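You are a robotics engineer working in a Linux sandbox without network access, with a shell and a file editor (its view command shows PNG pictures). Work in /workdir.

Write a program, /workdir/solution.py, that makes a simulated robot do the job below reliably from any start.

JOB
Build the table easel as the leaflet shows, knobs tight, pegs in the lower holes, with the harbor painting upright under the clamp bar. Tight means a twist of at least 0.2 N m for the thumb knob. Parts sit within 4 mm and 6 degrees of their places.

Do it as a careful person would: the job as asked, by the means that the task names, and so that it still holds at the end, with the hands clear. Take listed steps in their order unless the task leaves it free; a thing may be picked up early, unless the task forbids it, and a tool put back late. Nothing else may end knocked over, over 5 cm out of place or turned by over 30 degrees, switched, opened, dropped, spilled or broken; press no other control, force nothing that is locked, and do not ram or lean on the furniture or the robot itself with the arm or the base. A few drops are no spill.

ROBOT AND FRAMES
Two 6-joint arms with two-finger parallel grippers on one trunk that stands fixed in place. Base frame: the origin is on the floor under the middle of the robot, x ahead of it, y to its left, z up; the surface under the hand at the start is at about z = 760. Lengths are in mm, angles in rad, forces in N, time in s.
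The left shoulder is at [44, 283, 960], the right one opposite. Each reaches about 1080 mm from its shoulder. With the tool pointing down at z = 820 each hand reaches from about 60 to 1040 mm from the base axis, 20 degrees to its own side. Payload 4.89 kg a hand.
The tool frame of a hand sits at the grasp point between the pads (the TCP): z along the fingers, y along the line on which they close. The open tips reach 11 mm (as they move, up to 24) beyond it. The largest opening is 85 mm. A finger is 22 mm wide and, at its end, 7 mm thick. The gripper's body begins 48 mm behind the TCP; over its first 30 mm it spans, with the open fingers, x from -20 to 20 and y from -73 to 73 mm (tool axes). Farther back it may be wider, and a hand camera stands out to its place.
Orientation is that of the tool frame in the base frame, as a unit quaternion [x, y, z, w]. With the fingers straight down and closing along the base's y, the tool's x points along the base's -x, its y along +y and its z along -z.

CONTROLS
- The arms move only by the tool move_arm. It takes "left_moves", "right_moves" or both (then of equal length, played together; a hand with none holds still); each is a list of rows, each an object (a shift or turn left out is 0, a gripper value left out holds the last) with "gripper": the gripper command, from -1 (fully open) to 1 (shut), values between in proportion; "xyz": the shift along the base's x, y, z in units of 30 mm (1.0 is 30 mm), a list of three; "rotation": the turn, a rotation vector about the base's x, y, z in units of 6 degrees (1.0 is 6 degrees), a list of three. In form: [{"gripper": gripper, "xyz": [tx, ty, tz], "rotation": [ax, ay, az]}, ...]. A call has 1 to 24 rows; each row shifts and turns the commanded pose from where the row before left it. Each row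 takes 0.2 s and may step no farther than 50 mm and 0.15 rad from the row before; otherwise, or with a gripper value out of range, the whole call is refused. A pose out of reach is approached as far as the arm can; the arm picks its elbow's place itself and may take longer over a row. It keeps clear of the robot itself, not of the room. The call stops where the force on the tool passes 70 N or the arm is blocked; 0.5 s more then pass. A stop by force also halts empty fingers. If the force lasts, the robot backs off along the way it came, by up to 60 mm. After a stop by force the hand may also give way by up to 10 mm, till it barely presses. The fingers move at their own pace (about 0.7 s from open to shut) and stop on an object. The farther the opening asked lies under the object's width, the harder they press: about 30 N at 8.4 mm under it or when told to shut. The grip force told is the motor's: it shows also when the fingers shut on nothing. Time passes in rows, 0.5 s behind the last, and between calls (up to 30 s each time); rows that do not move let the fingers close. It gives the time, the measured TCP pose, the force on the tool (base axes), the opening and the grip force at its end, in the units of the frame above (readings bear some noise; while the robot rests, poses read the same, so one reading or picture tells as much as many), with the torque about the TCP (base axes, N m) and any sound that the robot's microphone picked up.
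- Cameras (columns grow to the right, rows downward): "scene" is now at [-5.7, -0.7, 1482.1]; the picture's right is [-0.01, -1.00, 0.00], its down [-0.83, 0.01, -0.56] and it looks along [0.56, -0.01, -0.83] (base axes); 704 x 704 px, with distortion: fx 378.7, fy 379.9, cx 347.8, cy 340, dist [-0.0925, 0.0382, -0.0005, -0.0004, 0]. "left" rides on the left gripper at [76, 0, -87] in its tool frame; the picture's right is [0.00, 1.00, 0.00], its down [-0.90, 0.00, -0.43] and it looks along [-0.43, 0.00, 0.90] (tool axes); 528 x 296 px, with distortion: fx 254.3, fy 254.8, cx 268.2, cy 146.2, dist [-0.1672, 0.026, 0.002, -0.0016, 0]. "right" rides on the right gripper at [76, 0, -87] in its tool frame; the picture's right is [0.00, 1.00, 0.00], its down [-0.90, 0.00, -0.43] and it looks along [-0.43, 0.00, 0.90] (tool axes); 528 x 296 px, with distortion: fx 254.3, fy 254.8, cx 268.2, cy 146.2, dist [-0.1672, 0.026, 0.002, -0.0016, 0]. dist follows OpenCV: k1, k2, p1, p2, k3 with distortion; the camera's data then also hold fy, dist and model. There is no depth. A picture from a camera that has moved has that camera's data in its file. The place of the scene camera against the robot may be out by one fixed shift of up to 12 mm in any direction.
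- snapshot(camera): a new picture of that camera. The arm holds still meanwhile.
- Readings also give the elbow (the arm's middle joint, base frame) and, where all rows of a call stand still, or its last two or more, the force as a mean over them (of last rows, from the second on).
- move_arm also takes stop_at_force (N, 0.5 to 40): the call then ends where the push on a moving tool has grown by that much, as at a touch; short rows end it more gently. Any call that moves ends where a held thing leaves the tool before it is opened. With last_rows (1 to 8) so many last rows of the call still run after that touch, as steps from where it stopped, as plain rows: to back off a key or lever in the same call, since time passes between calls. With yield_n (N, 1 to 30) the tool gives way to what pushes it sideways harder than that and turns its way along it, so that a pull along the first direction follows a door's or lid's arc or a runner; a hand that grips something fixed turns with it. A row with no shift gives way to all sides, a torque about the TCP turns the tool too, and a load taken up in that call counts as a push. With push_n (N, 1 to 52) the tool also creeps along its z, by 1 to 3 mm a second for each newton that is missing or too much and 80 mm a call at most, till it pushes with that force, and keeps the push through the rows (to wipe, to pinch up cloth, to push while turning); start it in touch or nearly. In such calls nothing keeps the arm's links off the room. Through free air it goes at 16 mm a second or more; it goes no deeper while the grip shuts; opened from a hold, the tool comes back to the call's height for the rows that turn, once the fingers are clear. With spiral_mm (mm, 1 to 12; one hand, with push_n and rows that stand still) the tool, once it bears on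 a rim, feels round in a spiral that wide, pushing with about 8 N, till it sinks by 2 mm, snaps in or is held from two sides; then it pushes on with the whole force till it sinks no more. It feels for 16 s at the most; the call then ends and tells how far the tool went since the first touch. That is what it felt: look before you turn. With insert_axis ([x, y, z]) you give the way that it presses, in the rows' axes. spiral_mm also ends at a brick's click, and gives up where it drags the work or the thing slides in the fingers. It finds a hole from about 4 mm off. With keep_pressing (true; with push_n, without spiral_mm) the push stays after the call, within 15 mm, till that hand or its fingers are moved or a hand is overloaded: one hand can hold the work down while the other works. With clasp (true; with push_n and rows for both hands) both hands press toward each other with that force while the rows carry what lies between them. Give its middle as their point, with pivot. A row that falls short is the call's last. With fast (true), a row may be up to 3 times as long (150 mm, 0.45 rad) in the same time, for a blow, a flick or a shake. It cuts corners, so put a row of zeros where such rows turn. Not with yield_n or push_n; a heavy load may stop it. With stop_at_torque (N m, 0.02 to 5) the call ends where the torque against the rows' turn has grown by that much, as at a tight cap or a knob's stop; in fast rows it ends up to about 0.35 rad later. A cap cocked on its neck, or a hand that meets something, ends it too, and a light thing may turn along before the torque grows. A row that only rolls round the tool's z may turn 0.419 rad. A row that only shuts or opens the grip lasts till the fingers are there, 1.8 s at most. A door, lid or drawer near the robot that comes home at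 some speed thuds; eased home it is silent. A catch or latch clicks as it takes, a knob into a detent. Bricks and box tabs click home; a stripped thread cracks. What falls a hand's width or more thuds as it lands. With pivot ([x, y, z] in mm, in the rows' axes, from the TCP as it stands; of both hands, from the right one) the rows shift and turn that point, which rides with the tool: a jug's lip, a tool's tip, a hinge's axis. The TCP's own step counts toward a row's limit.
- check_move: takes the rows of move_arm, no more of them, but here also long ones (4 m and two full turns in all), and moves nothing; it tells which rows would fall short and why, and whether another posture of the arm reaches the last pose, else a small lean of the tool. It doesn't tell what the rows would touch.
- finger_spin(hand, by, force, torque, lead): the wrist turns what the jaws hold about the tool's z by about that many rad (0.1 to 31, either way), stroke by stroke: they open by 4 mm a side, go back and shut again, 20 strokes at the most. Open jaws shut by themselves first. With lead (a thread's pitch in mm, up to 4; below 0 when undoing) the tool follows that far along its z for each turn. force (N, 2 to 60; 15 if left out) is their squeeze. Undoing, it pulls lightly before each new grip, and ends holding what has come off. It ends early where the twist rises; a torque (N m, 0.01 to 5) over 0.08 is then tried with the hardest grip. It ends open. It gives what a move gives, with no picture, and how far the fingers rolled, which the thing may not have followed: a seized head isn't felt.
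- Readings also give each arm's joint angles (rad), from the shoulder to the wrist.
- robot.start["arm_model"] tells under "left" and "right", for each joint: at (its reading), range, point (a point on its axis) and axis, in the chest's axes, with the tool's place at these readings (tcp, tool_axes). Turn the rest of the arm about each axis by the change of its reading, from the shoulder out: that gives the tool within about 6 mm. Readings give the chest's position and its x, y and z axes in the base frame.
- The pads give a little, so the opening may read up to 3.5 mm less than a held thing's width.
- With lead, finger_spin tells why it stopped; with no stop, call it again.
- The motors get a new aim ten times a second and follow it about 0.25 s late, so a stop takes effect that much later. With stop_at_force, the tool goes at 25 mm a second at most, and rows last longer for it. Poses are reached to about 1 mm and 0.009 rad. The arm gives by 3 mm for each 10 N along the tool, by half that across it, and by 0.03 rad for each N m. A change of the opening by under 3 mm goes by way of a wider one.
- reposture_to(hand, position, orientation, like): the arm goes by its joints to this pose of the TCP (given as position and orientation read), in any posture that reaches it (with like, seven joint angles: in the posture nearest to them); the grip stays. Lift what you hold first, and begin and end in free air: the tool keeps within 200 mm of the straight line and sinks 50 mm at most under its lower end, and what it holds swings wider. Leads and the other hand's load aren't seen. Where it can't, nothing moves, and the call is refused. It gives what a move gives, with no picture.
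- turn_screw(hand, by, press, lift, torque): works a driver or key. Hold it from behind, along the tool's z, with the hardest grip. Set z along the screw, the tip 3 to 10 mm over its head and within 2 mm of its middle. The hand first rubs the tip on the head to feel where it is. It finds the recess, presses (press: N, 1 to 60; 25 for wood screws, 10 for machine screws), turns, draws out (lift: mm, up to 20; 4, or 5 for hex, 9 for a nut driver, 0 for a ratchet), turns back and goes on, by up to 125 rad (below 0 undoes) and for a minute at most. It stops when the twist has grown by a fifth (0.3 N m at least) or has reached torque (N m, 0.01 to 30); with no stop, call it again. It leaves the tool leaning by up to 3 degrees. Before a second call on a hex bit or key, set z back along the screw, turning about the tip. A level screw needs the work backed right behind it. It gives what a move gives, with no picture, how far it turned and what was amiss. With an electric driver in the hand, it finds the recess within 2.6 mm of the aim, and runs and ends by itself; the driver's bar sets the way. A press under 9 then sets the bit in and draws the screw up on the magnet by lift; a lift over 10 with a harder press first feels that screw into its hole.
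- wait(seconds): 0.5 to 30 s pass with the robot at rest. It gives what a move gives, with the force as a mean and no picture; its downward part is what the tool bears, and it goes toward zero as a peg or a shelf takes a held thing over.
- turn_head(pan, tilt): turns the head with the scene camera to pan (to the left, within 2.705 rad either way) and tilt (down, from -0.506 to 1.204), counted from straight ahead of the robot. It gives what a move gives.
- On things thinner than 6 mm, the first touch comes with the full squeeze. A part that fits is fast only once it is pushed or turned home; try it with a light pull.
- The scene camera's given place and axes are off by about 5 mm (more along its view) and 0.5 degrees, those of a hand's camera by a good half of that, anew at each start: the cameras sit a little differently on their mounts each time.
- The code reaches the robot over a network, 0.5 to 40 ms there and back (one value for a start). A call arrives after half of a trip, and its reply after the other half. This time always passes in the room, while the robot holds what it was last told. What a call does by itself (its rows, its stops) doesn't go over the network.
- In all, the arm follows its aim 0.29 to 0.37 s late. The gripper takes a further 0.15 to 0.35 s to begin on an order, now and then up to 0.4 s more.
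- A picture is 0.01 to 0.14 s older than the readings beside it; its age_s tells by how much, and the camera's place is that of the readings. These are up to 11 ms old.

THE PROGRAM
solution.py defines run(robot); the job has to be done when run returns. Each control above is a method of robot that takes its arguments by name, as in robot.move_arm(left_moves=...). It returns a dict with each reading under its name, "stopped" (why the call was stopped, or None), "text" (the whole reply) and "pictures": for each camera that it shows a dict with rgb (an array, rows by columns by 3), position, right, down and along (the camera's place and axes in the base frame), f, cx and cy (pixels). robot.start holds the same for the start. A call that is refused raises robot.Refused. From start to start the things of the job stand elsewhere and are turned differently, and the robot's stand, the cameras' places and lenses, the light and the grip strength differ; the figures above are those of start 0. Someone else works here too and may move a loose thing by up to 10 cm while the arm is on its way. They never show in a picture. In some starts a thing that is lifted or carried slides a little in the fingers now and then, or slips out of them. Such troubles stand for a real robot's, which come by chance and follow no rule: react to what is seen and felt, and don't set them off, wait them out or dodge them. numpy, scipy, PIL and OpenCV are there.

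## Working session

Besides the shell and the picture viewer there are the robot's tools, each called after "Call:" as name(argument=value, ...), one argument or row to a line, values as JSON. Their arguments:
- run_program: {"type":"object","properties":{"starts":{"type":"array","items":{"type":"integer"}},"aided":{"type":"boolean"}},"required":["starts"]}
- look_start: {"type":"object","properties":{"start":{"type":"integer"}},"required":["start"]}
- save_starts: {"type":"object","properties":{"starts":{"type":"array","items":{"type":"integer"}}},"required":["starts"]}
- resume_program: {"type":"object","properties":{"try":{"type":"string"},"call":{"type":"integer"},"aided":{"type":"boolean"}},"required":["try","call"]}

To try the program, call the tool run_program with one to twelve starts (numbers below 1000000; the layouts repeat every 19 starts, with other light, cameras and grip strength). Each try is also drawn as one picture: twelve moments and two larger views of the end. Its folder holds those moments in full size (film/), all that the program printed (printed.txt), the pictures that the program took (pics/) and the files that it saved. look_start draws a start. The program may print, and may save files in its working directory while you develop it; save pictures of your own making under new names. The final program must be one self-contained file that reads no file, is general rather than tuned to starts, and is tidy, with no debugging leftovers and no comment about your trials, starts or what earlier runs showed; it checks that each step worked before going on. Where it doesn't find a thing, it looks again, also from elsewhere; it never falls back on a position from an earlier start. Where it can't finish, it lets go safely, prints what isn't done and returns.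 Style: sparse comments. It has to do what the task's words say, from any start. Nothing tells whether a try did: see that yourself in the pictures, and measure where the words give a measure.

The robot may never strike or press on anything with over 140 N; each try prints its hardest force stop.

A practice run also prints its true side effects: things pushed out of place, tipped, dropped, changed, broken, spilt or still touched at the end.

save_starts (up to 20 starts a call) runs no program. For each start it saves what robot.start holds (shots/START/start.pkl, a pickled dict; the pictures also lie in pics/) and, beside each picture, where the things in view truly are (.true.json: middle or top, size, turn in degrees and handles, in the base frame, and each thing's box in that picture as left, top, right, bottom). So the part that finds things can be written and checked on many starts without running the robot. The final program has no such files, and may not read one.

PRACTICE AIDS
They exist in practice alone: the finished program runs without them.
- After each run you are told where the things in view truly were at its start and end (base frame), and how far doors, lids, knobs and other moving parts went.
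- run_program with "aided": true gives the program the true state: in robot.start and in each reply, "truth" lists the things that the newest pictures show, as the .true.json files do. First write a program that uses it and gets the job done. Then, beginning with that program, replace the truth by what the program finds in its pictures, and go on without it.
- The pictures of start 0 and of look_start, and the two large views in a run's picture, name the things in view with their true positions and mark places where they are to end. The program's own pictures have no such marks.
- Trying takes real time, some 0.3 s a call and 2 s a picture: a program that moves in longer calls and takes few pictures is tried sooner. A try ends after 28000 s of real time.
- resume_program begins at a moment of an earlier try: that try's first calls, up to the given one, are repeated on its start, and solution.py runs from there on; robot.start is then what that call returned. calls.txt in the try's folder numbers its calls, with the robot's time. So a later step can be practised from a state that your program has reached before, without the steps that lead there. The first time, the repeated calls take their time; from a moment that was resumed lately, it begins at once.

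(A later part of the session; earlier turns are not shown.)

Call:
run_program(
  starts=[20,22,32,35],
)

```text
start 20: the program ran to its end; ended at 1968 s after 900 calls; force stops 0; side effects: none; picture: runs/013_start20/film.png
truly, at the start (base frame, mm): easel base middle [714.0, 34.0, 779.0], turned 177.0 degrees; socket rail middle [815.0, 341.0, 796.0], turned -90.0 degrees; easel post middle [594.0, 268.0, 771.0], turned 93.0 degrees; stop peg middle [671.0, -314.0, 775.0], turned -90.0 degrees; easel post middle [688.0, 341.0, 783.0], turned -90.0 degrees; stop peg middle [671.0, -364.0, 775.0], turned -90.0 degrees; easel ledge middle [748.0, 341.0, 787.0], turned -90.0 degrees; harbor painting middle [786.0, -200.0, 782.0], turned -90.0 degrees; clamp bar middle [692.0, -200.0, 780.0], turned -90.0 degrees; top rail middle [633.0, -200.0, 787.0], turned -90.0 degrees; thumb knob middle [615.0, -442.0, 770.0], turned -152.0 degrees; thumb knob middle [773.0, -314.0, 778.0], turned 6.0 degrees; easel post board middle [726.0, 341.0, 768.0], turned -90.0 degrees; easel knob board middle [728.0, -250.0, 770.0], turned -90.0 degrees; easel leaflet middle [972.0, 50.0, 895.0], turned -90.0 degrees
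truly, at the end (base frame, mm): easel base middle [715.0, 49.0, 779.0], turned -90.0 degrees; socket rail middle [715.0, 50.0, 808.0], turned -90.0 degrees; easel post middle [738.0, 95.0, 912.0], turned 0.0 degrees; stop peg middle [722.0, 5.0, 860.0], turned -92.0 degrees; easel post middle [738.0, 5.0, 912.0], turned 0.0 degrees; stop peg middle [722.0, 95.0, 860.0], turned -84.0 degrees; easel ledge middle [724.0, 50.0, 878.0], turned -90.0 degrees; harbor painting middle [733.0, 50.0, 933.0], turned -90.0 degrees; clamp bar middle [749.0, 51.0, 986.0], turned -90.0 degrees; top rail middle [762.0, 51.0, 1027.0], turned 90.0 degrees; thumb knob middle [715.0, 154.0, 802.0], turned -40.0 degrees; thumb knob middle [716.0, -56.0, 802.0], turned -39.0 degrees; easel post board middle [726.0, 341.0, 768.0], turned -90.0 degrees; easel knob board middle [728.0, -250.0, 770.0], turned -90.0 degrees
truly, parts that move: watercolour set lid turns from 0 (shut) to 184 (open) degrees: -0 at the start, -0 to -0 on the way, -0 at the end
plan top rail right 1.47 1.17 14.00 [-12.5   0.   28.8] r=[171.7   0.   54.1]
[845 1870s] last look top rail sup 0.92 weak 0.91 len 468 d=[ 0.3 -0.5 -0.2] r=[0.1 0.  0.4]
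[849 1874s] last look top rail sup 0.91 weak 0.91 len 543 d=[-0.2 -0.1 -0.1] r=[ 0.  -0.1 -0. ]
[851 1878s] descent None [0.48 0.28]
[855 1883s] shut 28.10 28 [ 0.3 -0.3 -0.5]
[858 1886s] == checkpoint lifted top rail
[866 1906s] grip top rail sup 0.68 weak 0.57 len 592 d=[-0.9  0.2 -0.6] r=[-0.2 -0.2 -0. ]
[866 1906s] still post sup 0.71 weak 0.70 len 83 d=[-1.   0.7 -0.4] r=[0. 0. 0.]
[866 1906s] still post sup 0.69 weak 0.67 len 101 d=[-0.2  0.3  0.1] r=[ 0.  0. -0.]
[866 1906s] align 0.64 [-1.3  -1.63 41.47] 0.50
[872 1912s] grip top rail sup 0.71 weak 0.68 len 531 d=[ 0.1 -0.2 -0.4] r=[-0.1 -0.1 -0. ]
[872 1912s] still post sup 0.69 weak 0.68 len 58 d=[-0.3  0.2 -0.3] r=[0. 0. 0.]
[872 1912s] still post sup 0.65 weak 0.63 len 77 d=[-0.1  0.  -0.2] r=[ 0. -0. -0.]
[872 1912s] align 0.45 [0.6  0.18 8.59] 0.39
[873 1914s] == checkpoint aligned top rail
[878 1921s] enter 0.00 0 None [ 0.06  0.16 -7.1 ] [ 0.5  1.1 -0.5] [ 0.02  0.01 -0.02]
[879 1924s] home stopped [ 0.44 -1.18  0.08] [ 0.5 -0.3  0.2] [ 0.01 -0.01  0.02]
[887 1930s] seat top rail sup 0.72 weak 0.67 len 772 d=[0.7 0.1 0.2] r=[ 0.   0.1 -0.1]
[887 1930s] result [0.72 0.07 0.19] 0.17
[888 1932s] == checkpoint end
[898 1959s] track base sup 0.63 weak 0.57 len 1407 d=[ 0.7  1.6 -0.6] r=[0. 0. 0.]
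[898 1959s] review socket rail sup 0.41 weak 0.40 len 411 d=[ 0.8  0.8 -0.4] r=[-0.2  0.   0. ]
[898 1959s] review knob sup 0.43 weak 0.39 len 171 d=[ 1.3  2.3 -0.4] r=[-0.  0.  0.]
[898 1959s] review knob sup 0.46 weak 0.41 len 171 d=[-0.   1.7 -0.5] r=[-0. -0. -0.]
[898 1959s] review post sup 0.68 weak 0.68 len 105 d=[0.7 0.1 0.1] r=[-0.1 -0.   0. ]
[898 1959s] review post sup 0.50 weak 0.44 len 119 d=[-0.5 -0.1 -0.1] r=[-0.1  0.1 -0.1]
[898 1959s] review peg sup 0.64 weak 0.58 len 57 d=[1.2 0.6 0.2] r=[-0. -0.  0.]
[898 1959s] review peg sup 0.58 weak 0.53 len 63 d=[-1.1  0.4  0.3] r=[-0.  0. -0.]
[898 1959s] review ledge sup 0.71 weak 0.64 len 652 d=[-0.3 -0.3  0.4] r=[-0.1 -0.2  0.2]
[898 1959s] review painting sup 0.40 weak 0.21 len 1135 d=[ 0.7 -2.  -0.7] r=[0.1 0.2 0.3]
[898 1959s] review clamp bar sup 0.90 weak 0.83 len 575 d=[-1.1 -0.3  0.5] r=[-0.1 -0.   0.1]
[898 1959s] review top rail sup 0.82 weak 0.81 len 199 d=[-0.5 -0.3  1. ] r=[0.  0.1 0. ]
[899 1963s] == checkpoint trouble
The easel is built.
[900 1967s] cpu 283.98

start 22: the program ran to its end; ended at 1604 s after 597 calls; force stops 0; side effects: easel peg1 is still touched; picture: runs/013_start22/film.png
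truly, at the start (base frame, mm): easel base middle [667.0, 13.0, 779.0], turned -90.0 degrees; socket rail middle [746.0, 327.0, 796.0], turned -92.0 degrees; easel post middle [566.0, 332.0, 783.0], turned -92.0 degrees; stop peg middle [621.0, -364.0, 775.0], turned -90.0 degrees; easel post middle [620.0, 331.0, 783.0], turned -92.0 degrees; stop peg middle [621.0, -414.0, 775.0], turned -90.0 degrees; easel ledge middle [680.0, 329.0, 787.0], turned -92.0 degrees; harbor painting middle [736.0, -250.0, 782.0], turned -90.0 degrees; clamp bar middle [642.0, -250.0, 780.0], turned -90.0 degrees; top rail middle [583.0, -250.0, 787.0], turned -90.0 degrees; thumb knob middle [763.0, -527.0, 770.0], turned 125.0 degrees; thumb knob middle [657.0, -522.0, 770.0], turned 89.0 degrees; easel knob board middle [678.0, -300.0, 770.0], turned -90.0 degrees; easel post board middle [658.0, 330.0, 768.0], turned -92.0 degrees; empty half pan middle [895.0, -485.0, 767.0], turned -108.0 degrees; watercolour set lid middle [934.0, -375.0, 779.0], turned to -0.0 degrees (shut 0.0, open 184.0)
truly, at the end (base frame, mm): easel base middle [667.0, 10.0, 779.0], turned -91.0 degrees; socket rail middle [668.0, 9.0, 808.0], turned -91.0 degrees; easel post middle [692.0, 54.0, 912.0], turned 0.0 degrees; stop peg middle [674.0, -36.0, 860.0], turned -94.0 degrees; easel post middle [691.0, -37.0, 912.0], turned -1.0 degrees; stop peg middle [659.0, -399.0, 944.0], turned -85.0 degrees; easel ledge middle [680.0, 329.0, 787.0], turned -92.0 degrees; harbor painting middle [736.0, -250.0, 782.0], turned -90.0 degrees; clamp bar middle [642.0, -250.0, 780.0], turned -90.0 degrees; top rail middle [583.0, -250.0, 787.0], turned -90.0 degrees; thumb knob middle [665.0, -95.0, 802.0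], turned 179.0 degrees; thumb knob middle [669.0, 115.0, 802.0], turned -47.0 degrees; easel knob board middle [678.0, -300.0, 770.0], turned -90.0 degrees; watercolour set lid middle [934.0, -375.0, 779.0], turned to -0.0 degrees (shut 0.0, open 184.0); easel post board middle [658.0, 330.0, 768.0], turned -92.0 degrees; pocket watercolour set middle [935.0, -375.0, 768.0], turned -86.0 degrees
truly, parts that move: watercolour set lid turns from 0 (shut) to 184 (open) degrees: -0 at the start, -0 to -0 on the way, -0 at the end
]
[539 1299s] enter 1.80 1 stopped [ 1.28  0.69 -1.39] [-1.4 -0.8  0.2] [-0.03  0.05 -0.07]
[542 1303s] enter 1.80 2 stopped [ 0.28  1.46 -1.2 ] [-1.1  0.2 -0.1] [ 0.01  0.07 -0.02]
[548 1311s] enter 1.80 3 stopped [-0.64  1.49 -1.29] [-1.  -0.2  0.1] [-0.02  0.02 -0.02]
[551 1315s] enter 1.80 4 stopped [-2.03  0.64 -1.47] [ 0.1 -0.2 -0.9] [-0.01  0.04 -0.04]
[554 1319s] enter 1.80 5 stopped [-1.82 -1.11 -1.45] [-0.3 -0.6  0.6] [0.01 0.04 0.  ]
[559 1326s] enter 1.80 6 stopped [-2.02 -1.23 -1.37] [-1.3 -0.1 -0.8] [ 0.    0.08 -0.03]
[564 1332s] enter 1.80 7 stopped [-0.22 -1.51 -1.89] [-1.3 -1.  -0.5] [-0.01  0.05 -0.05]
[570 1340s] enter 1.80 8 stopped [-0.13 -1.89 -2.07] [-1.6  0.9 -0.4] [-0.01  0.02 -0.02]
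[576 1348s] enter 1.80 9 stopped [ 1.57 -2.1  -2.05] [-0.5  0.7 -0.7] [ 0.02  0.01 -0.02]
Trying again: the peg did not go in.
[579 1351s] == checkpoint trouble
Trying again: the right hand cannot make way.
[580 1365s] == checkpoint trouble
Trying again: there is no place to put the peg down.
[580 1365s] GAVE UP the peg is not in its place
[581 1381s] == checkpoint ledge
Trying again: the right hand cannot make way.
[582 1395s] == checkpoint trouble
Trying again: the right hand cannot make way.
[583 1410s] == checkpoint trouble
Trying again: there is no place to put the peg down.
[583 1410s] GAVE UP the ledge is not in its place
[584 1426s] == checkpoint painting
Trying again: the right hand cannot make way.
[585 1440s] == checkpoint trouble
Trying again: the right hand cannot make way.
[586 1456s] == checkpoint trouble
Trying again: the right hand cannot make way.
[586 1456s] GAVE UP the painting is not in its place
[587 1470s] == checkpoint clamp bar
Trying again: the right hand cannot make way.
[588 1485s] == checkpoint trouble
Trying again: the right hand cannot make way.
[589 1500s] == checkpoint trouble
Trying again: there is no place to put the peg down.
[589 1500s] GAVE UP the clamp bar is not in its place
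[590 1516s] == checkpoint top rail
Trying again: the right hand cannot make way.
[591 1529s] == checkpoint trouble
Trying again: the right hand cannot make way.
[592 1545s] == checkpoint trouble
Trying again: there is no place to put the peg down.
[592 1545s] GAVE UP the top rail is not in its place
[593 1561s] == checkpoint end
Giving up: the right hand cannot make way.
[594 1575s] == checkpoint trouble
While withdrawing: there is no place to put the peg down.
Not in place: ledge, top rail, clamp bar, painting, peg.
[597 1603s] cpu 422.59

start 32: the program ran to its end; ended at 2080 s after 945 calls; force stops 0; side effects: none; picture: runs/013_start32/film.png
truly, at the start (base frame, mm): easel base middle [739.0, 91.0, 779.0], turned -92.0 degrees; socket rail middle [805.0, 414.0, 796.0], turned -90.0 degrees; easel post middle [604.0, 443.0, 780.0], turned 79.0 degrees; stop peg middle [671.0, -264.0, 775.0], turned -90.0 degrees; easel post middle [678.0, 413.0, 783.0], turned -90.0 degrees; stop peg middle [671.0, -314.0, 775.0], turned -90.0 degrees; easel ledge middle [738.0, 414.0, 787.0], turned -90.0 degrees; harbor painting middle [786.0, -150.0, 782.0], turned -90.0 degrees; clamp bar middle [692.0, -150.0, 780.0], turned -90.0 degrees; top rail middle [633.0, -150.0, 787.0], turned -90.0 degrees; thumb knob middle [769.0, -376.0, 770.0], turned -175.0 degrees; thumb knob middle [779.0, -276.0, 778.0], turned -136.0 degrees; easel knob board middle [728.0, -200.0, 770.0], turned -90.0 degrees; easel post board middle [716.0, 414.0, 768.0], turned -90.0 degrees; watercolour set lid middle [984.0, -275.0, 779.0], turned to -0.0 degrees (shut 0.0, open 184.0); empty half pan middle [945.0, -385.0, 767.0], turned -108.0 degrees
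truly, at the end (base frame, mm): easel base middle [740.0, 91.0, 779.0], turned -92.0 degrees; socket rail middle [741.0, 91.0, 808.0], turned -92.0 degrees; easel post middle [766.0, 136.0, 912.0], turned -1.0 degrees; stop peg middle [747.0, 47.0, 860.0], turned -94.0 degrees; easel post middle [763.0, 46.0, 912.0], turned -2.0 degrees; stop peg middle [749.0, 136.0, 860.0], turned -86.0 degrees; easel ledge middle [749.0, 91.0, 879.0], turned -92.0 degrees; harbor painting middle [758.0, 91.0, 933.0], turned -92.0 degrees; clamp bar middle [775.0, 90.0, 986.0], turned -91.0 degrees; top rail middle [789.0, 90.0, 1026.0], turned -92.0 degrees; thumb knob middle [737.0, -14.0, 802.0], turned -125.0 degrees; thumb knob middle [779.0, -276.0, 778.0], turned -136.0 degrees; easel post board middle [716.0, 414.0, 768.0], turned -90.0 degrees
truly, parts that move: watercolour set lid turns from 0 (shut) to 184 (open) degrees: -0 at the start, -0 to -0 on the way, -0 at the end
 left 0.73 1.17 14.00 [12.5  0.  28.8] r=[171.7   0.  -54.1]
[889 1981s] last look top rail sup 0.84 weak 0.77 len 476 d=[-0.2  0.4 -0.2] r=[ 0.4 -0.2  0.3]
[893 1985s] last look top rail sup 0.84 weak 0.81 len 470 d=[-0.1  0.1 -0.3] r=[ 0.3 -0.   0.1]
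[898 1992s] descent None [0.47 0.27]
[900 1995s] shut 28.20 28 [-0.9 -0.2  0.2]
[903 1998s] == checkpoint lifted top rail
[911 2014s] grip top rail sup 0.82 weak 0.76 len 667 d=[-0.2  0.7 -0.2] r=[-0.8  0.3  0.2]
[911 2014s] still post sup 0.79 weak 0.76 len 90 d=[-0.1  0.   0. ] r=[0. 0. 0.]
[911 2014s] still post sup 0.73 weak 0.69 len 238 d=[ 0.  -0.4 -0.4] r=[ 0. -0.  0.]
[911 2014s] align 0.92 [-1.11  0.31 42.14] 0.99
[916 2019s] grip top rail sup 0.83 weak 0.78 len 646 d=[ 0.1  0.  -0.1] r=[-0.1  0.2  0.2]
[916 2019s] still post sup 0.72 weak 0.68 len 76 d=[ 0.2 -0.  -0. ] r=[-0. -0. -0.]
[916 2019s] still post sup 0.87 weak 0.78 len 197 d=[ 0.1  0.3 -0. ] r=[ 0. -0. -0.]
[916 2019s] align 0.12 [0.38 0.08 8.72] 0.62
[917 2021s] == checkpoint aligned top rail
[922 2029s] enter 0.00 0 None [ 0.04 -1.17 -6.75] [0.6 0.1 0.3] [ 0.01 -0.06 -0.02]
[923 2032s] home stopped [ 0.26 -1.09 -0.03] [-0.2 -0.7  0.9] [0.01 0.02 0.01]
[931 2038s] seat top rail sup 0.81 weak 0.79 len 767 d=[ 0.1 -0.1  0.6] r=[-0.1 -0.  -0.3]
[931 2038s] result [ 0.09 -0.07  0.63] 0.35
[932 2040s] == checkpoint end
[943 2072s] track base sup 0.57 weak 0.48 len 1646 d=[ 0.4  0.2 -0.2] r=[0.  0.  0.3]
[943 2072s] review socket rail sup 0.46 weak 0.40 len 471 d=[ 0.8 -1.2 -0.1] r=[-0.1 -0.2  0.1]
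[943 2072s] review knob sup 0.69 weak 0.64 len 113 d=[-0.   0.7 -0.1] r=[ 0.  0. -0.]
[943 2072s] review knob sup 0.38 weak 0.35 len 163 d=[-0.1 -2.  -0.8] r=[ 0. -0. -0.]
[943 2072s] review post sup 0.69 weak 0.68 len 91 d=[ 0.3 -0.3  0. ] r=[-0.  -0.1 -0. ]
[943 2072s] review post sup 0.59 weak 0.58 len 95 d=[-0.5  0.3 -0. ] r=[-0.  0. -0.]
[943 2072s] review peg sup 0.44 weak 0.40 len 80 d=[ 0.7 -0.5  0. ] r=[-0.  0.  0.]
[943 2072s] review peg sup 0.48 weak 0.40 len 85 d=[-1.  -1.  -0.4] r=[ 0. -0. -0.]
[943 2072s] review ledge sup 0.67 weak 0.66 len 642 d=[-0.3 -1.7 -3.3] r=[ 0.3  0.2 -0.1]
[943 2072s] review painting sup 0.41 weak 0.10 len 866 d=[ 0.2 -2.1 -0.4] r=[-0.2  0.1 -0. ]
[943 2072s] review clamp bar sup 0.85 weak 0.77 len 634 d=[-0.2  1.  -0.8] r=[ 0.   0.3 -0.1]
[943 2072s] review top rail sup 0.93 weak 0.92 len 102 d=[ 0.4  0.  -0.4] r=[-0.  0. -0.]
[944 2075s] == checkpoint trouble
Not in place: painting.
[945 2080s] cpu 419.94

start 35: the program ran to its end; ended at 2580 s after 1190 calls; force stops 0; side effects: none; picture: runs/013_start35/film.png
truly, at the start (base frame, mm): easel base middle [749.0, 11.0, 779.0], turned -89.0 degrees; socket rail middle [816.0, 300.0, 796.0], turned -90.0 degrees; easel post middle [601.0, 302.0, 772.0], turned 87.0 degrees; stop peg middle [671.0, -364.0, 775.0], turned -90.0 degrees; easel post middle [690.0, 300.0, 783.0], turned -90.0 degrees; stop peg middle [671.0, -414.0, 775.0], turned -90.0 degrees; easel ledge middle [750.0, 300.0, 787.0], turned -90.0 degrees; harbor painting middle [786.0, -250.0, 782.0], turned -90.0 degrees; clamp bar middle [647.0, -258.0, 775.0], turned -21.0 degrees; top rail middle [809.0, -475.0, 772.0], turned 12.0 degrees; thumb knob middle [583.0, -350.0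, 773.0], turned -87.0 degrees; thumb knob middle [617.0, -114.0, 770.0], turned 27.0 degrees; easel knob board middle [728.0, -300.0, 770.0], turned -90.0 degrees; easel post board middle [728.0, 300.0, 768.0], turned -90.0 degrees
truly, at the end (base frame, mm): easel base middle [749.0, 10.0, 779.0], turned -89.0 degrees; socket rail middle [750.0, 9.0, 808.0], turned -89.0 degrees; easel post middle [773.0, 55.0, 912.0], turned 1.0 degrees; stop peg middle [756.0, 54.0, 860.0], turned -83.0 degrees; easel post middle [774.0, -35.0, 912.0], turned 1.0 degrees; stop peg middle [757.0, -35.0, 860.0], turned -93.0 degrees; easel ledge middle [759.0, 9.0, 878.0], turned -89.0 degrees; harbor painting middle [768.0, 16.0, 933.0], turned -89.0 degrees; clamp bar middle [784.0, 10.0, 986.0], turned -90.0 degrees; top rail middle [798.0, 10.0, 1026.0], turned 91.0 degrees; thumb knob middle [691.0, -53.0, 787.0], turned 82.0 degrees; thumb knob middle [747.0, 115.0, 802.0], turned -138.0 degrees; easel post board middle [728.0, 300.0, 768.0], turned -90.0 degrees; easel knob board middle [728.0, -300.0, 770.0], turned -90.0 degrees
truly, parts that move: watercolour set lid turns from 0 (shut) to 184 (open) degrees: -0 at the start, -0 to -0 on the way, -0 at the end
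-12.5   0.   28.8] r=[  0. 145.   0.]
[1136 2486s] last look top rail sup 0.74 weak 0.47 len 477 d=[ 0.3 -0.1 -0.1] r=[ 0.1 -0.2 -0.1]
[1140 2490s] last look top rail sup 0.68 weak 0.47 len 487 d=[ 0.4  0.1 -0. ] r=[ 0.1 -0.2  0.1]
[1144 2496s] descent None [1.11 0.3 ]
[1146 2498s] shut 28.10 28 [0.4 0.2 0. ]
[1149 2502s] == checkpoint lifted top rail
[1156 2519s] grip top rail sup 0.82 weak 0.76 len 722 d=[ 0.5 -0.3 -0. ] r=[-0.4 -0.5  0.6]
[1156 2519s] still post sup 0.72 weak 0.69 len 225 d=[-0.6  0.2 -0.8] r=[0. 0. 0.]
[1156 2519s] still post sup 0.79 weak 0.76 len 98 d=[ 0.9 -0.3  0.2] r=[-0. -0.  0.]
[1156 2519s] align 0.46 [-0.16 -0.29 43.43] 0.53
[1161 2523s] grip top rail sup 0.81 weak 0.78 len 659 d=[-0.1 -0.2 -0.2] r=[-0.2 -0.   0. ]
[1161 2523s] still post sup 0.90 weak 0.84 len 202 d=[-0.2 -0.  -0.3] r=[-0.  0.  0.]
[1161 2523s] still post sup 0.80 weak 0.78 len 74 d=[ 0.1  0.  -0.1] r=[ 0. -0. -0.]
[1161 2523s] align 0.22 [0.25 0.1  9.4 ] 0.50
[1162 2525s] == checkpoint aligned top rail
[1167 2533s] enter 0.00 0 None [ 0.32 -0.56 -5.86] [ 0.6 -0.8 -0.8] [ 0.01 -0.02  0.  ]
[1169 2537s] home stopped [-0.41 -1.12  0.41] [ 0.  -1.1  1.4] [ 0.03  0.01 -0.05]
[1177 2543s] seat top rail sup 0.80 weak 0.68 len 770 d=[-0.6  0.2  0.2] r=[-0.9 -0.  -0.2]
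[1177 2543s] result [-0.57  0.17  0.17] 0.88
[1178 2545s] == checkpoint end
[1188 2571s] track base sup 0.60 weak 0.52 len 1554 d=[0.7 0.2 0.2] r=[ 0. -0.  0.]
[1188 2571s] review socket rail sup 0.54 weak 0.47 len 523 d=[ 1.5 -0.7 -0.1] r=[-0.   0.1  0. ]
[1188 2571s] review knob sup 0.42 weak 0.39 len 184 d=[ 1.4 -2.9 -0.9] r=[-0.  0. -0.]
[1188 2571s] review knob sup 0.00 weak 0.00 len 0 d=[0. 0. 0.] r=[0. 0. 0.]
[1188 2571s] review post sup 0.69 weak 0.69 len 104 d=[ 0.  -0.4  0. ] r=[ 0.  -0.  -0.1]
[1188 2571s] review post sup 0.67 weak 0.67 len 124 d=[-0.4  0.2  0. ] r=[-0.   0.1  0. ]
[1188 2571s] review peg sup 0.57 weak 0.57 len 65 d=[ 0.5 -0.1 -0.4] r=[-0.  0.  0.]
[1188 2571s] review peg sup 0.60 weak 0.54 len 69 d=[-1.1 -1.   0. ] r=[-0. -0. -0.]
[1188 2571s] review ledge sup 0.79 weak 0.77 len 685 d=[-0.  -0.5 -1.9] r=[0.  0.  0.3]
[1188 2571s] review painting sup 0.39 weak 0.25 len 738 d=[-4.8 -0.8  0.8] r=[-0.  -0.  -0.4]
[1188 2571s] review clamp bar sup 0.71 weak 0.69 len 582 d=[-0.2 -1.2  0.8] r=[-0.2  0.2  0.1]
[1188 2571s] review top rail sup 0.81 weak 0.79 len 133 d=[ 0.2 -0.5  0.5] r=[ 0.1  0.1 -0. ]
[1189 2574s] == checkpoint trouble
The easel is built.
[1190 2580s] cpu 453.59
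```

```bash
cd /workdir; grep -v "^ *$" /tmp/dry1.txt /tmp/dry2.txt | grep -v "  File\|    " | cut -c1-120; for s in 32; do grep -v "^\." runs/013_start$s/printed.txt | cut -c1-170 | sed -n '1,95p' | grep -v search; done
```

```text
/tmp/dry1.txt:   handover painting [ 664. -147. 1018.]
/tmp/dry1.txt:   handover clamp bar [ 761. -248.  905.]
/tmp/dry1.txt:14 ok rows 4314 calls 364 cpu 119
/tmp/dry1.txt:   set down knob [629. 269. 822.]
/tmp/dry1.txt:   handover knob [ 661.  208. 1032.]
/tmp/dry1.txt:   handover painting [ 698. -195.  932.]
/tmp/dry1.txt:13 ok rows 4401 calls 374 cpu 168
/tmp/dry1.txt:   set down base [714.  58. 830.]
/tmp/dry1.txt:   handover painting [670. 204. 905.]
/tmp/dry1.txt:1 ok rows 4255 calls 366 cpu 138
/tmp/dry1.txt:   handover painting [670. 188. 902.]
/tmp/dry1.txt:4 ok rows 3933 calls 342 cpu 313
/tmp/dry1.txt:   handover painting [714. 188. 974.]
/tmp/dry1.txt:   handover top rail [ 685. -257.  937.]
/tmp/dry1.txt:12 ok rows 4247 calls 355 cpu 152
/tmp/dry1.txt:   handover knob [ 720. -231.  906.]
/tmp/dry1.txt:   handover painting [ 739. -193. 1012.]
/tmp/dry1.txt:16 ok rows 4170 calls 352 cpu 136
/tmp/dry1.txt:   handover painting [670. 192. 900.]
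/tmp/dry1.txt:17 ok rows 4094 calls 343 cpu 143
/tmp/dry1.txt:Trying again: the knob cannot be grasped where it lies.
/tmp/dry1.txt:Trying again: the knob cannot be grasped where it lies.
/tmp/dry1.txt:8 FAILED at knob Traceback (most recent call last):
/tmp/dry1.txt:Trouble: the knob is not in its place
/tmp/dry1.txt:   handover peg [ 768. -204. 1082.]
/tmp/dry1.txt:   handover peg [ 768. -204. 1082.]
/tmp/dry1.txt:   handover painting [672. 197. 903.]
/tmp/dry1.txt:9 ok rows 4386 calls 381 cpu 158
/tmp/dry2.txt:   handover peg [ 612.  -66. 1036.]
/tmp/dry2.txt:   handover peg [ 612.  -66. 1036.]
/tmp/dry2.txt:   handover painting [ 614. -241. 1015.]
/tmp/dry2.txt:0 ok rows 4412 calls 374 cpu 135
/tmp/dry2.txt:   handover peg [720. -40. 934.]
/tmp/dry2.txt:   handover peg [720. -40. 934.]
/tmp/dry2.txt:   handover painting [672. 197. 903.]
/tmp/dry2.txt:2 ok rows 4331 calls 369 cpu 183
/tmp/dry2.txt:   handover peg [ 612.  -66. 1036.]
/tmp/dry2.txt:   handover peg [624.   1. 976.]
/tmp/dry2.txt:   handover painting [622. 147. 903.]
/tmp/dry2.txt:3 ok rows 4256 calls 366 cpu 170
/tmp/dry2.txt:   handover peg [ 656.  -19. 1036.]
/tmp/dry2.txt:   handover peg [ 762. -207. 1082.]
/tmp/dry2.txt:   handover painting [666. 194. 903.]
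/tmp/dry2.txt:5 ok rows 4486 calls 380 cpu 356
/tmp/dry2.txt:   handover knob [662. 387. 962.]
/tmp/dry2.txt:   handover painting [653. -79. 915.]
/tmp/dry2.txt:6 ok rows 4087 calls 355 cpu 121
/tmp/dry2.txt:   handover peg [620.  10. 934.]
/tmp/dry2.txt:   handover peg [620.  10. 934.]
/tmp/dry2.txt:   handover painting [604. -81. 918.]
/tmp/dry2.txt:10 ok rows 4405 calls 371 cpu 203
/tmp/dry2.txt:   handover painting [ 614. -191. 1015.]
/tmp/dry2.txt:11 ok rows 3871 calls 335 cpu 131
/tmp/dry2.txt:   set down base [716.  51. 827.]
/tmp/dry2.txt:   handover peg [ 662.  -16. 1036.]
/tmp/dry2.txt:   handover peg [ 768. -204. 1082.]
/tmp/dry2.txt:   handover painting [672. 197. 903.]
/tmp/dry2.txt:15 ok rows 4607 calls 395 cpu 160
/tmp/dry2.txt:   set down base [715.  52. 828.]
/tmp/dry2.txt:   handover painting [671. 198. 903.]
/tmp/dry2.txt:7 ok rows 4281 calls 366 cpu 105
/tmp/dry2.txt:   set down base [665. -51. 828.]
/tmp/dry2.txt:   handover painting [ 693. -238. 1013.]
/tmp/dry2.txt:18 ok rows 4145 calls 355 cpu 100
[49 130s] == checkpoint socket rail
[56 145s] track base sup 0.75 weak 0.72 len 2341 d=[-0.3 -0.1 -0.8] r=[ 0.1  0.  -0.2]
[63 160s] track socket rail sup 0.68 weak 0.65 len 2382 d=[-0.1 -0.1  0.1] r=[-0.1 -0.1 -0.1]
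[63 160s] rival socket rail sup 0.67 weak 0.64 len 2385 d=[-0.1 -0.1  0.1] r=[-0.1 -0.1 -0.1] 1102.45 1101.56
[63 160s] plan socket rail left 1.28 0.00 14.00 [ 0.   6.1 49.7] r=[  0.  179.  -18.8]
[67 170s] last look socket rail sup 0.76 weak 0.69 len 1034 d=[ 0.5 -0.5 -0.6] r=[-0.8 -0.4  0.1]
[71 173s] last look socket rail sup 0.75 weak 0.69 len 1172 d=[ 0.1  0.2 -0.6] r=[ 0.2 -0.1 -0. ]
[76 181s] descent None [0.31 0.47]
[78 184s] shut 29.90 30 [ 0.4 -0.9  0.5]
[81 187s] == checkpoint lifted socket rail
[88 201s] grip socket rail sup 0.66 weak 0.62 len 943 d=[-1.1  0.1  1.8] r=[-0.5  0.8  0. ]
[88 201s] still base sup 0.60 weak 0.61 len 2050 d=[0.1 0.3 0.5] r=[-0.1  0.  -0. ]
[88 201s] align 1.81 [-0.53 -1.47 43.94] 0.91
[92 204s] grip socket rail sup 0.57 weak 0.56 len 1059 d=[0.7 0.6 0. ] r=[ 0.8 -0.2  0.4]
[92 204s] still base sup 0.57 weak 0.51 len 2009 d=[-0.  -0.1 -0.2] r=[-0.1 -0.   0. ]
[92 204s] align 0.99 [1.13 0.77 9.63] 1.26
[93 207s] == checkpoint aligned socket rail
[95 211s] enter 0.00 0 None [ 0.01 -0.11 -7.43] [-0.3  0.2 -2.5] [-0.01 -0.04  0.05]
[97 214s] home stopped [-0.24  0.02  0.57] [0.  0.3 0.9] [ 0.04 -0.02  0.14]
[105 221s] seat socket rail sup 0.62 weak 0.60 len 931 d=[-0.7 -0.1  0.3] r=[ 0.3  0.2 -0.2]
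[105 221s] result [-0.69 -0.07  0.35] 0.36
[106 223s] == checkpoint knob
[115 246s] track base sup 0.65 weak 0.59 len 1801 d=[ 0.4  0.9 -0.2] r=[ 0.  0. -0.]
[125 270s] track knob sup 0.61 weak 0.59 len 528 d=[ 0.2 -0.4  0.3] r=[-1.3 -0.   0.9]
[125 270s] rival knob sup 0.63 weak 0.57 len 531 d=[ 0.4 -0.3  0.4] r=[ -1.1  -1.3 -73.7] 162.83 176.51
Trying again: the knob cannot be grasped where it lies.
[126 300s] == checkpoint trouble
[133 318s] track base sup 0.68 weak 0.62 len 1984 d=[-0.2 -0.3  0.3] r=[-0.   0.   0.1]
[143 343s] track knob sup 0.60 weak 0.56 len 525 d=[-0.2 -0.4 -0.1] r=[-1.7 -0.3  0.7]
[143 343s] rival knob sup 0.63 weak 0.59 len 520 d=[-0.1 -0.5 -0.1] r=[-1.9  1.2 87.1] 156.30 170.15
Trying again: the knob cannot be grasped where it lies.
[144 374s] == checkpoint trouble
[151 392s] track base sup 0.69 weak 0.65 len 1987 d=[ 0.1  0.1 -0.3] r=[ 0. -0. -0.]
[162 419s] track knob sup 0.62 weak 0.57 len 545 d=[-0.1 -0.1  0.3] r=[-0.5  1.  -0.6]
[162 419s] rival knob sup 0.64 weak 0.59 len 538 d=[0.2 0.2 0.3] r=[  1.3  -0.4 -76.3] 174.94 180.97
Trying again: the knob cannot be grasped where it lies.
[162 419s] GAVE UP the knob is not in its place
[163 450s] == checkpoint knob
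[170 464s] track base sup 0.64 weak 0.61 len 1975 d=[-1.3 -0.   0.4] r=[0.  0.  0.1]
[180 488s] track knob sup 0.55 weak 0.52 len 586 d=[-0.3 -0.1 -0.3] r=[-0.8  1.2 -0.2]
[180 488s] rival knob sup 0.57 weak 0.51 len 445 d=[ 8.4 -1.5 25.9] r=[-106.  -107.1   25.7] 181.13 119.05
[180 488s] plan knob right 1.79 3.00 14.00 [  0.   0. -19.] r=[0. 0. 0.]
[184 503s] last look knob sup 0.58 weak 0.55 len 166 d=[-0.3  0.1 -0.1] r=[-0.   0.2  0. ]
[188 507s] last look knob sup 0.57 weak 0.50 len 217 d=[ 0.4 -0.2 -0.1] r=[-0.2  0.1 -0.1]
[193 514s] descent None [0.82 0.34]
[196 518s] shut 15.30 13.60 [0.2 0.2 0.6]
[199 522s] == checkpoint lifted knob
[200 524s] STOP move_arm stopped in row 10 (right hand): the held thing left the tool; the commanded pose is now the measured one
Trying again: the knob slipped out of the fingers.
[201 525s] == checkpoint trouble
[209 541s] track base sup 0.68 weak 0.65 len 2085 d=[ 0.5  0.  -0.5] r=[ 0.1 -0.  -0. ]
[224 576s] refind knob sup 0.60 weak 0.59 len 464 d=[ 15.5 -94.3  25.1] r=[-178.2    8.7   -2.5]
[235 605s] track knob sup 0.56 weak 0.54 len 564 d=[ 0.4 -0.1 -0. ] r=[ 0.1 -0.8 -0.3]
[235 605s] rival knob sup 0.56 weak 0.54 len 559 d=[ 0.4 -0.1  0. ] r=[ 0.1 -0.8 -3.8] 169.59 169.12
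[235 605s] plan knob right 1.79 3.00 14.00 [  0.   0. -19.] r=[0. 0. 0.]
[239 618s] last look knob sup 0.64 weak 0.54 len 165 d=[ 0.2  0.2 -0. ] r=[ 0.1 -0.1  0. ]
[243 622s] last look knob sup 0.60 weak 0.48 len 217 d=[-0.   0.  -0.1] r=[ 0.  -0.1 -0. ]
[248 630s] descent None [1.15 0.2 ]
[250 632s] shut 15.10 13.60 [-0.5  0.4  0.8]
[253 636s] == checkpoint lifted knob
[264 658s] grip knob sup 0.46 weak 0.38 len 400 d=[ 0.8 -0.2  0.3] r=[ 0.3 -2.2  0. ]
[269 667s] grip knob sup 0.43 weak 0.36 len 411 d=[ 0.6  0.  -1.3] r=[-0.1  0.9 -0. ]
[273 676s] descent None [1.6  0.36]
[275 678s] shut 27.00 26 [2.  0.3 0. ]
[287 706s] grip knob sup 0.42 weak 0.34 len 236 d=[-0.8 -0.4  0.3] r=[-1.2  2.3  0. ]
[287 706s] still base sup 0.70 weak 0.52 len 1283 d=[-0.3 -0.5  0.1] r=[-0.1 -0.  -0. ]
[287 706s] align 0.45 [ 0.02 -1.49 41.57] 2.74
[291 710s] grip knob sup 0.36 weak 0.33 len 262 d=[4.4 2.9 3.1] r=[-0.7  1.3 -0. ]
[291 710s] still base sup 0.68 weak 0.63 len 1190 d=[-0.3 -0.1  0.2] r=[-0.1 -0.1  0. ]
[291 710s] align 0.44 [ 0.66 -0.39  8.77] 0.37
[292 712s] == checkpoint aligned knob
[298 723s] touch stopped [ 0.73 -0.17  4.97] [-1.6 -0.8 -0.5]
[299 790s] spin None : 17.628 [736.  -14.1 826. ] 1.67
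[300 856s] spin None : 15.708 [735.8 -14.1 821.9] -2.43
[301 894s] spin the twist at the wrist rose to the torque asked for : 4.852
s [736.4 -14.1 820.4] -3.93
[305 896s] seat knob sup 0.40 weak 0.36 len 170 d=[ 0.1 -0.7  0.3] r=[ 0.  0. -0.]
[305 896s] result [ 0.1  -0.66  0.29] 0.03
[306 898s] == checkpoint post
[314 914s] track base sup 0.70 weak 0.66 len 2168 d=[ 0.8  0.1 -0.6] r=[ 0.  0. -0.]
[314 914s] track socket rail sup 0.64 weak 0.59 len 867 d=[-0.   0.4 -0.7] r=[0.4 0.  0.3]
```

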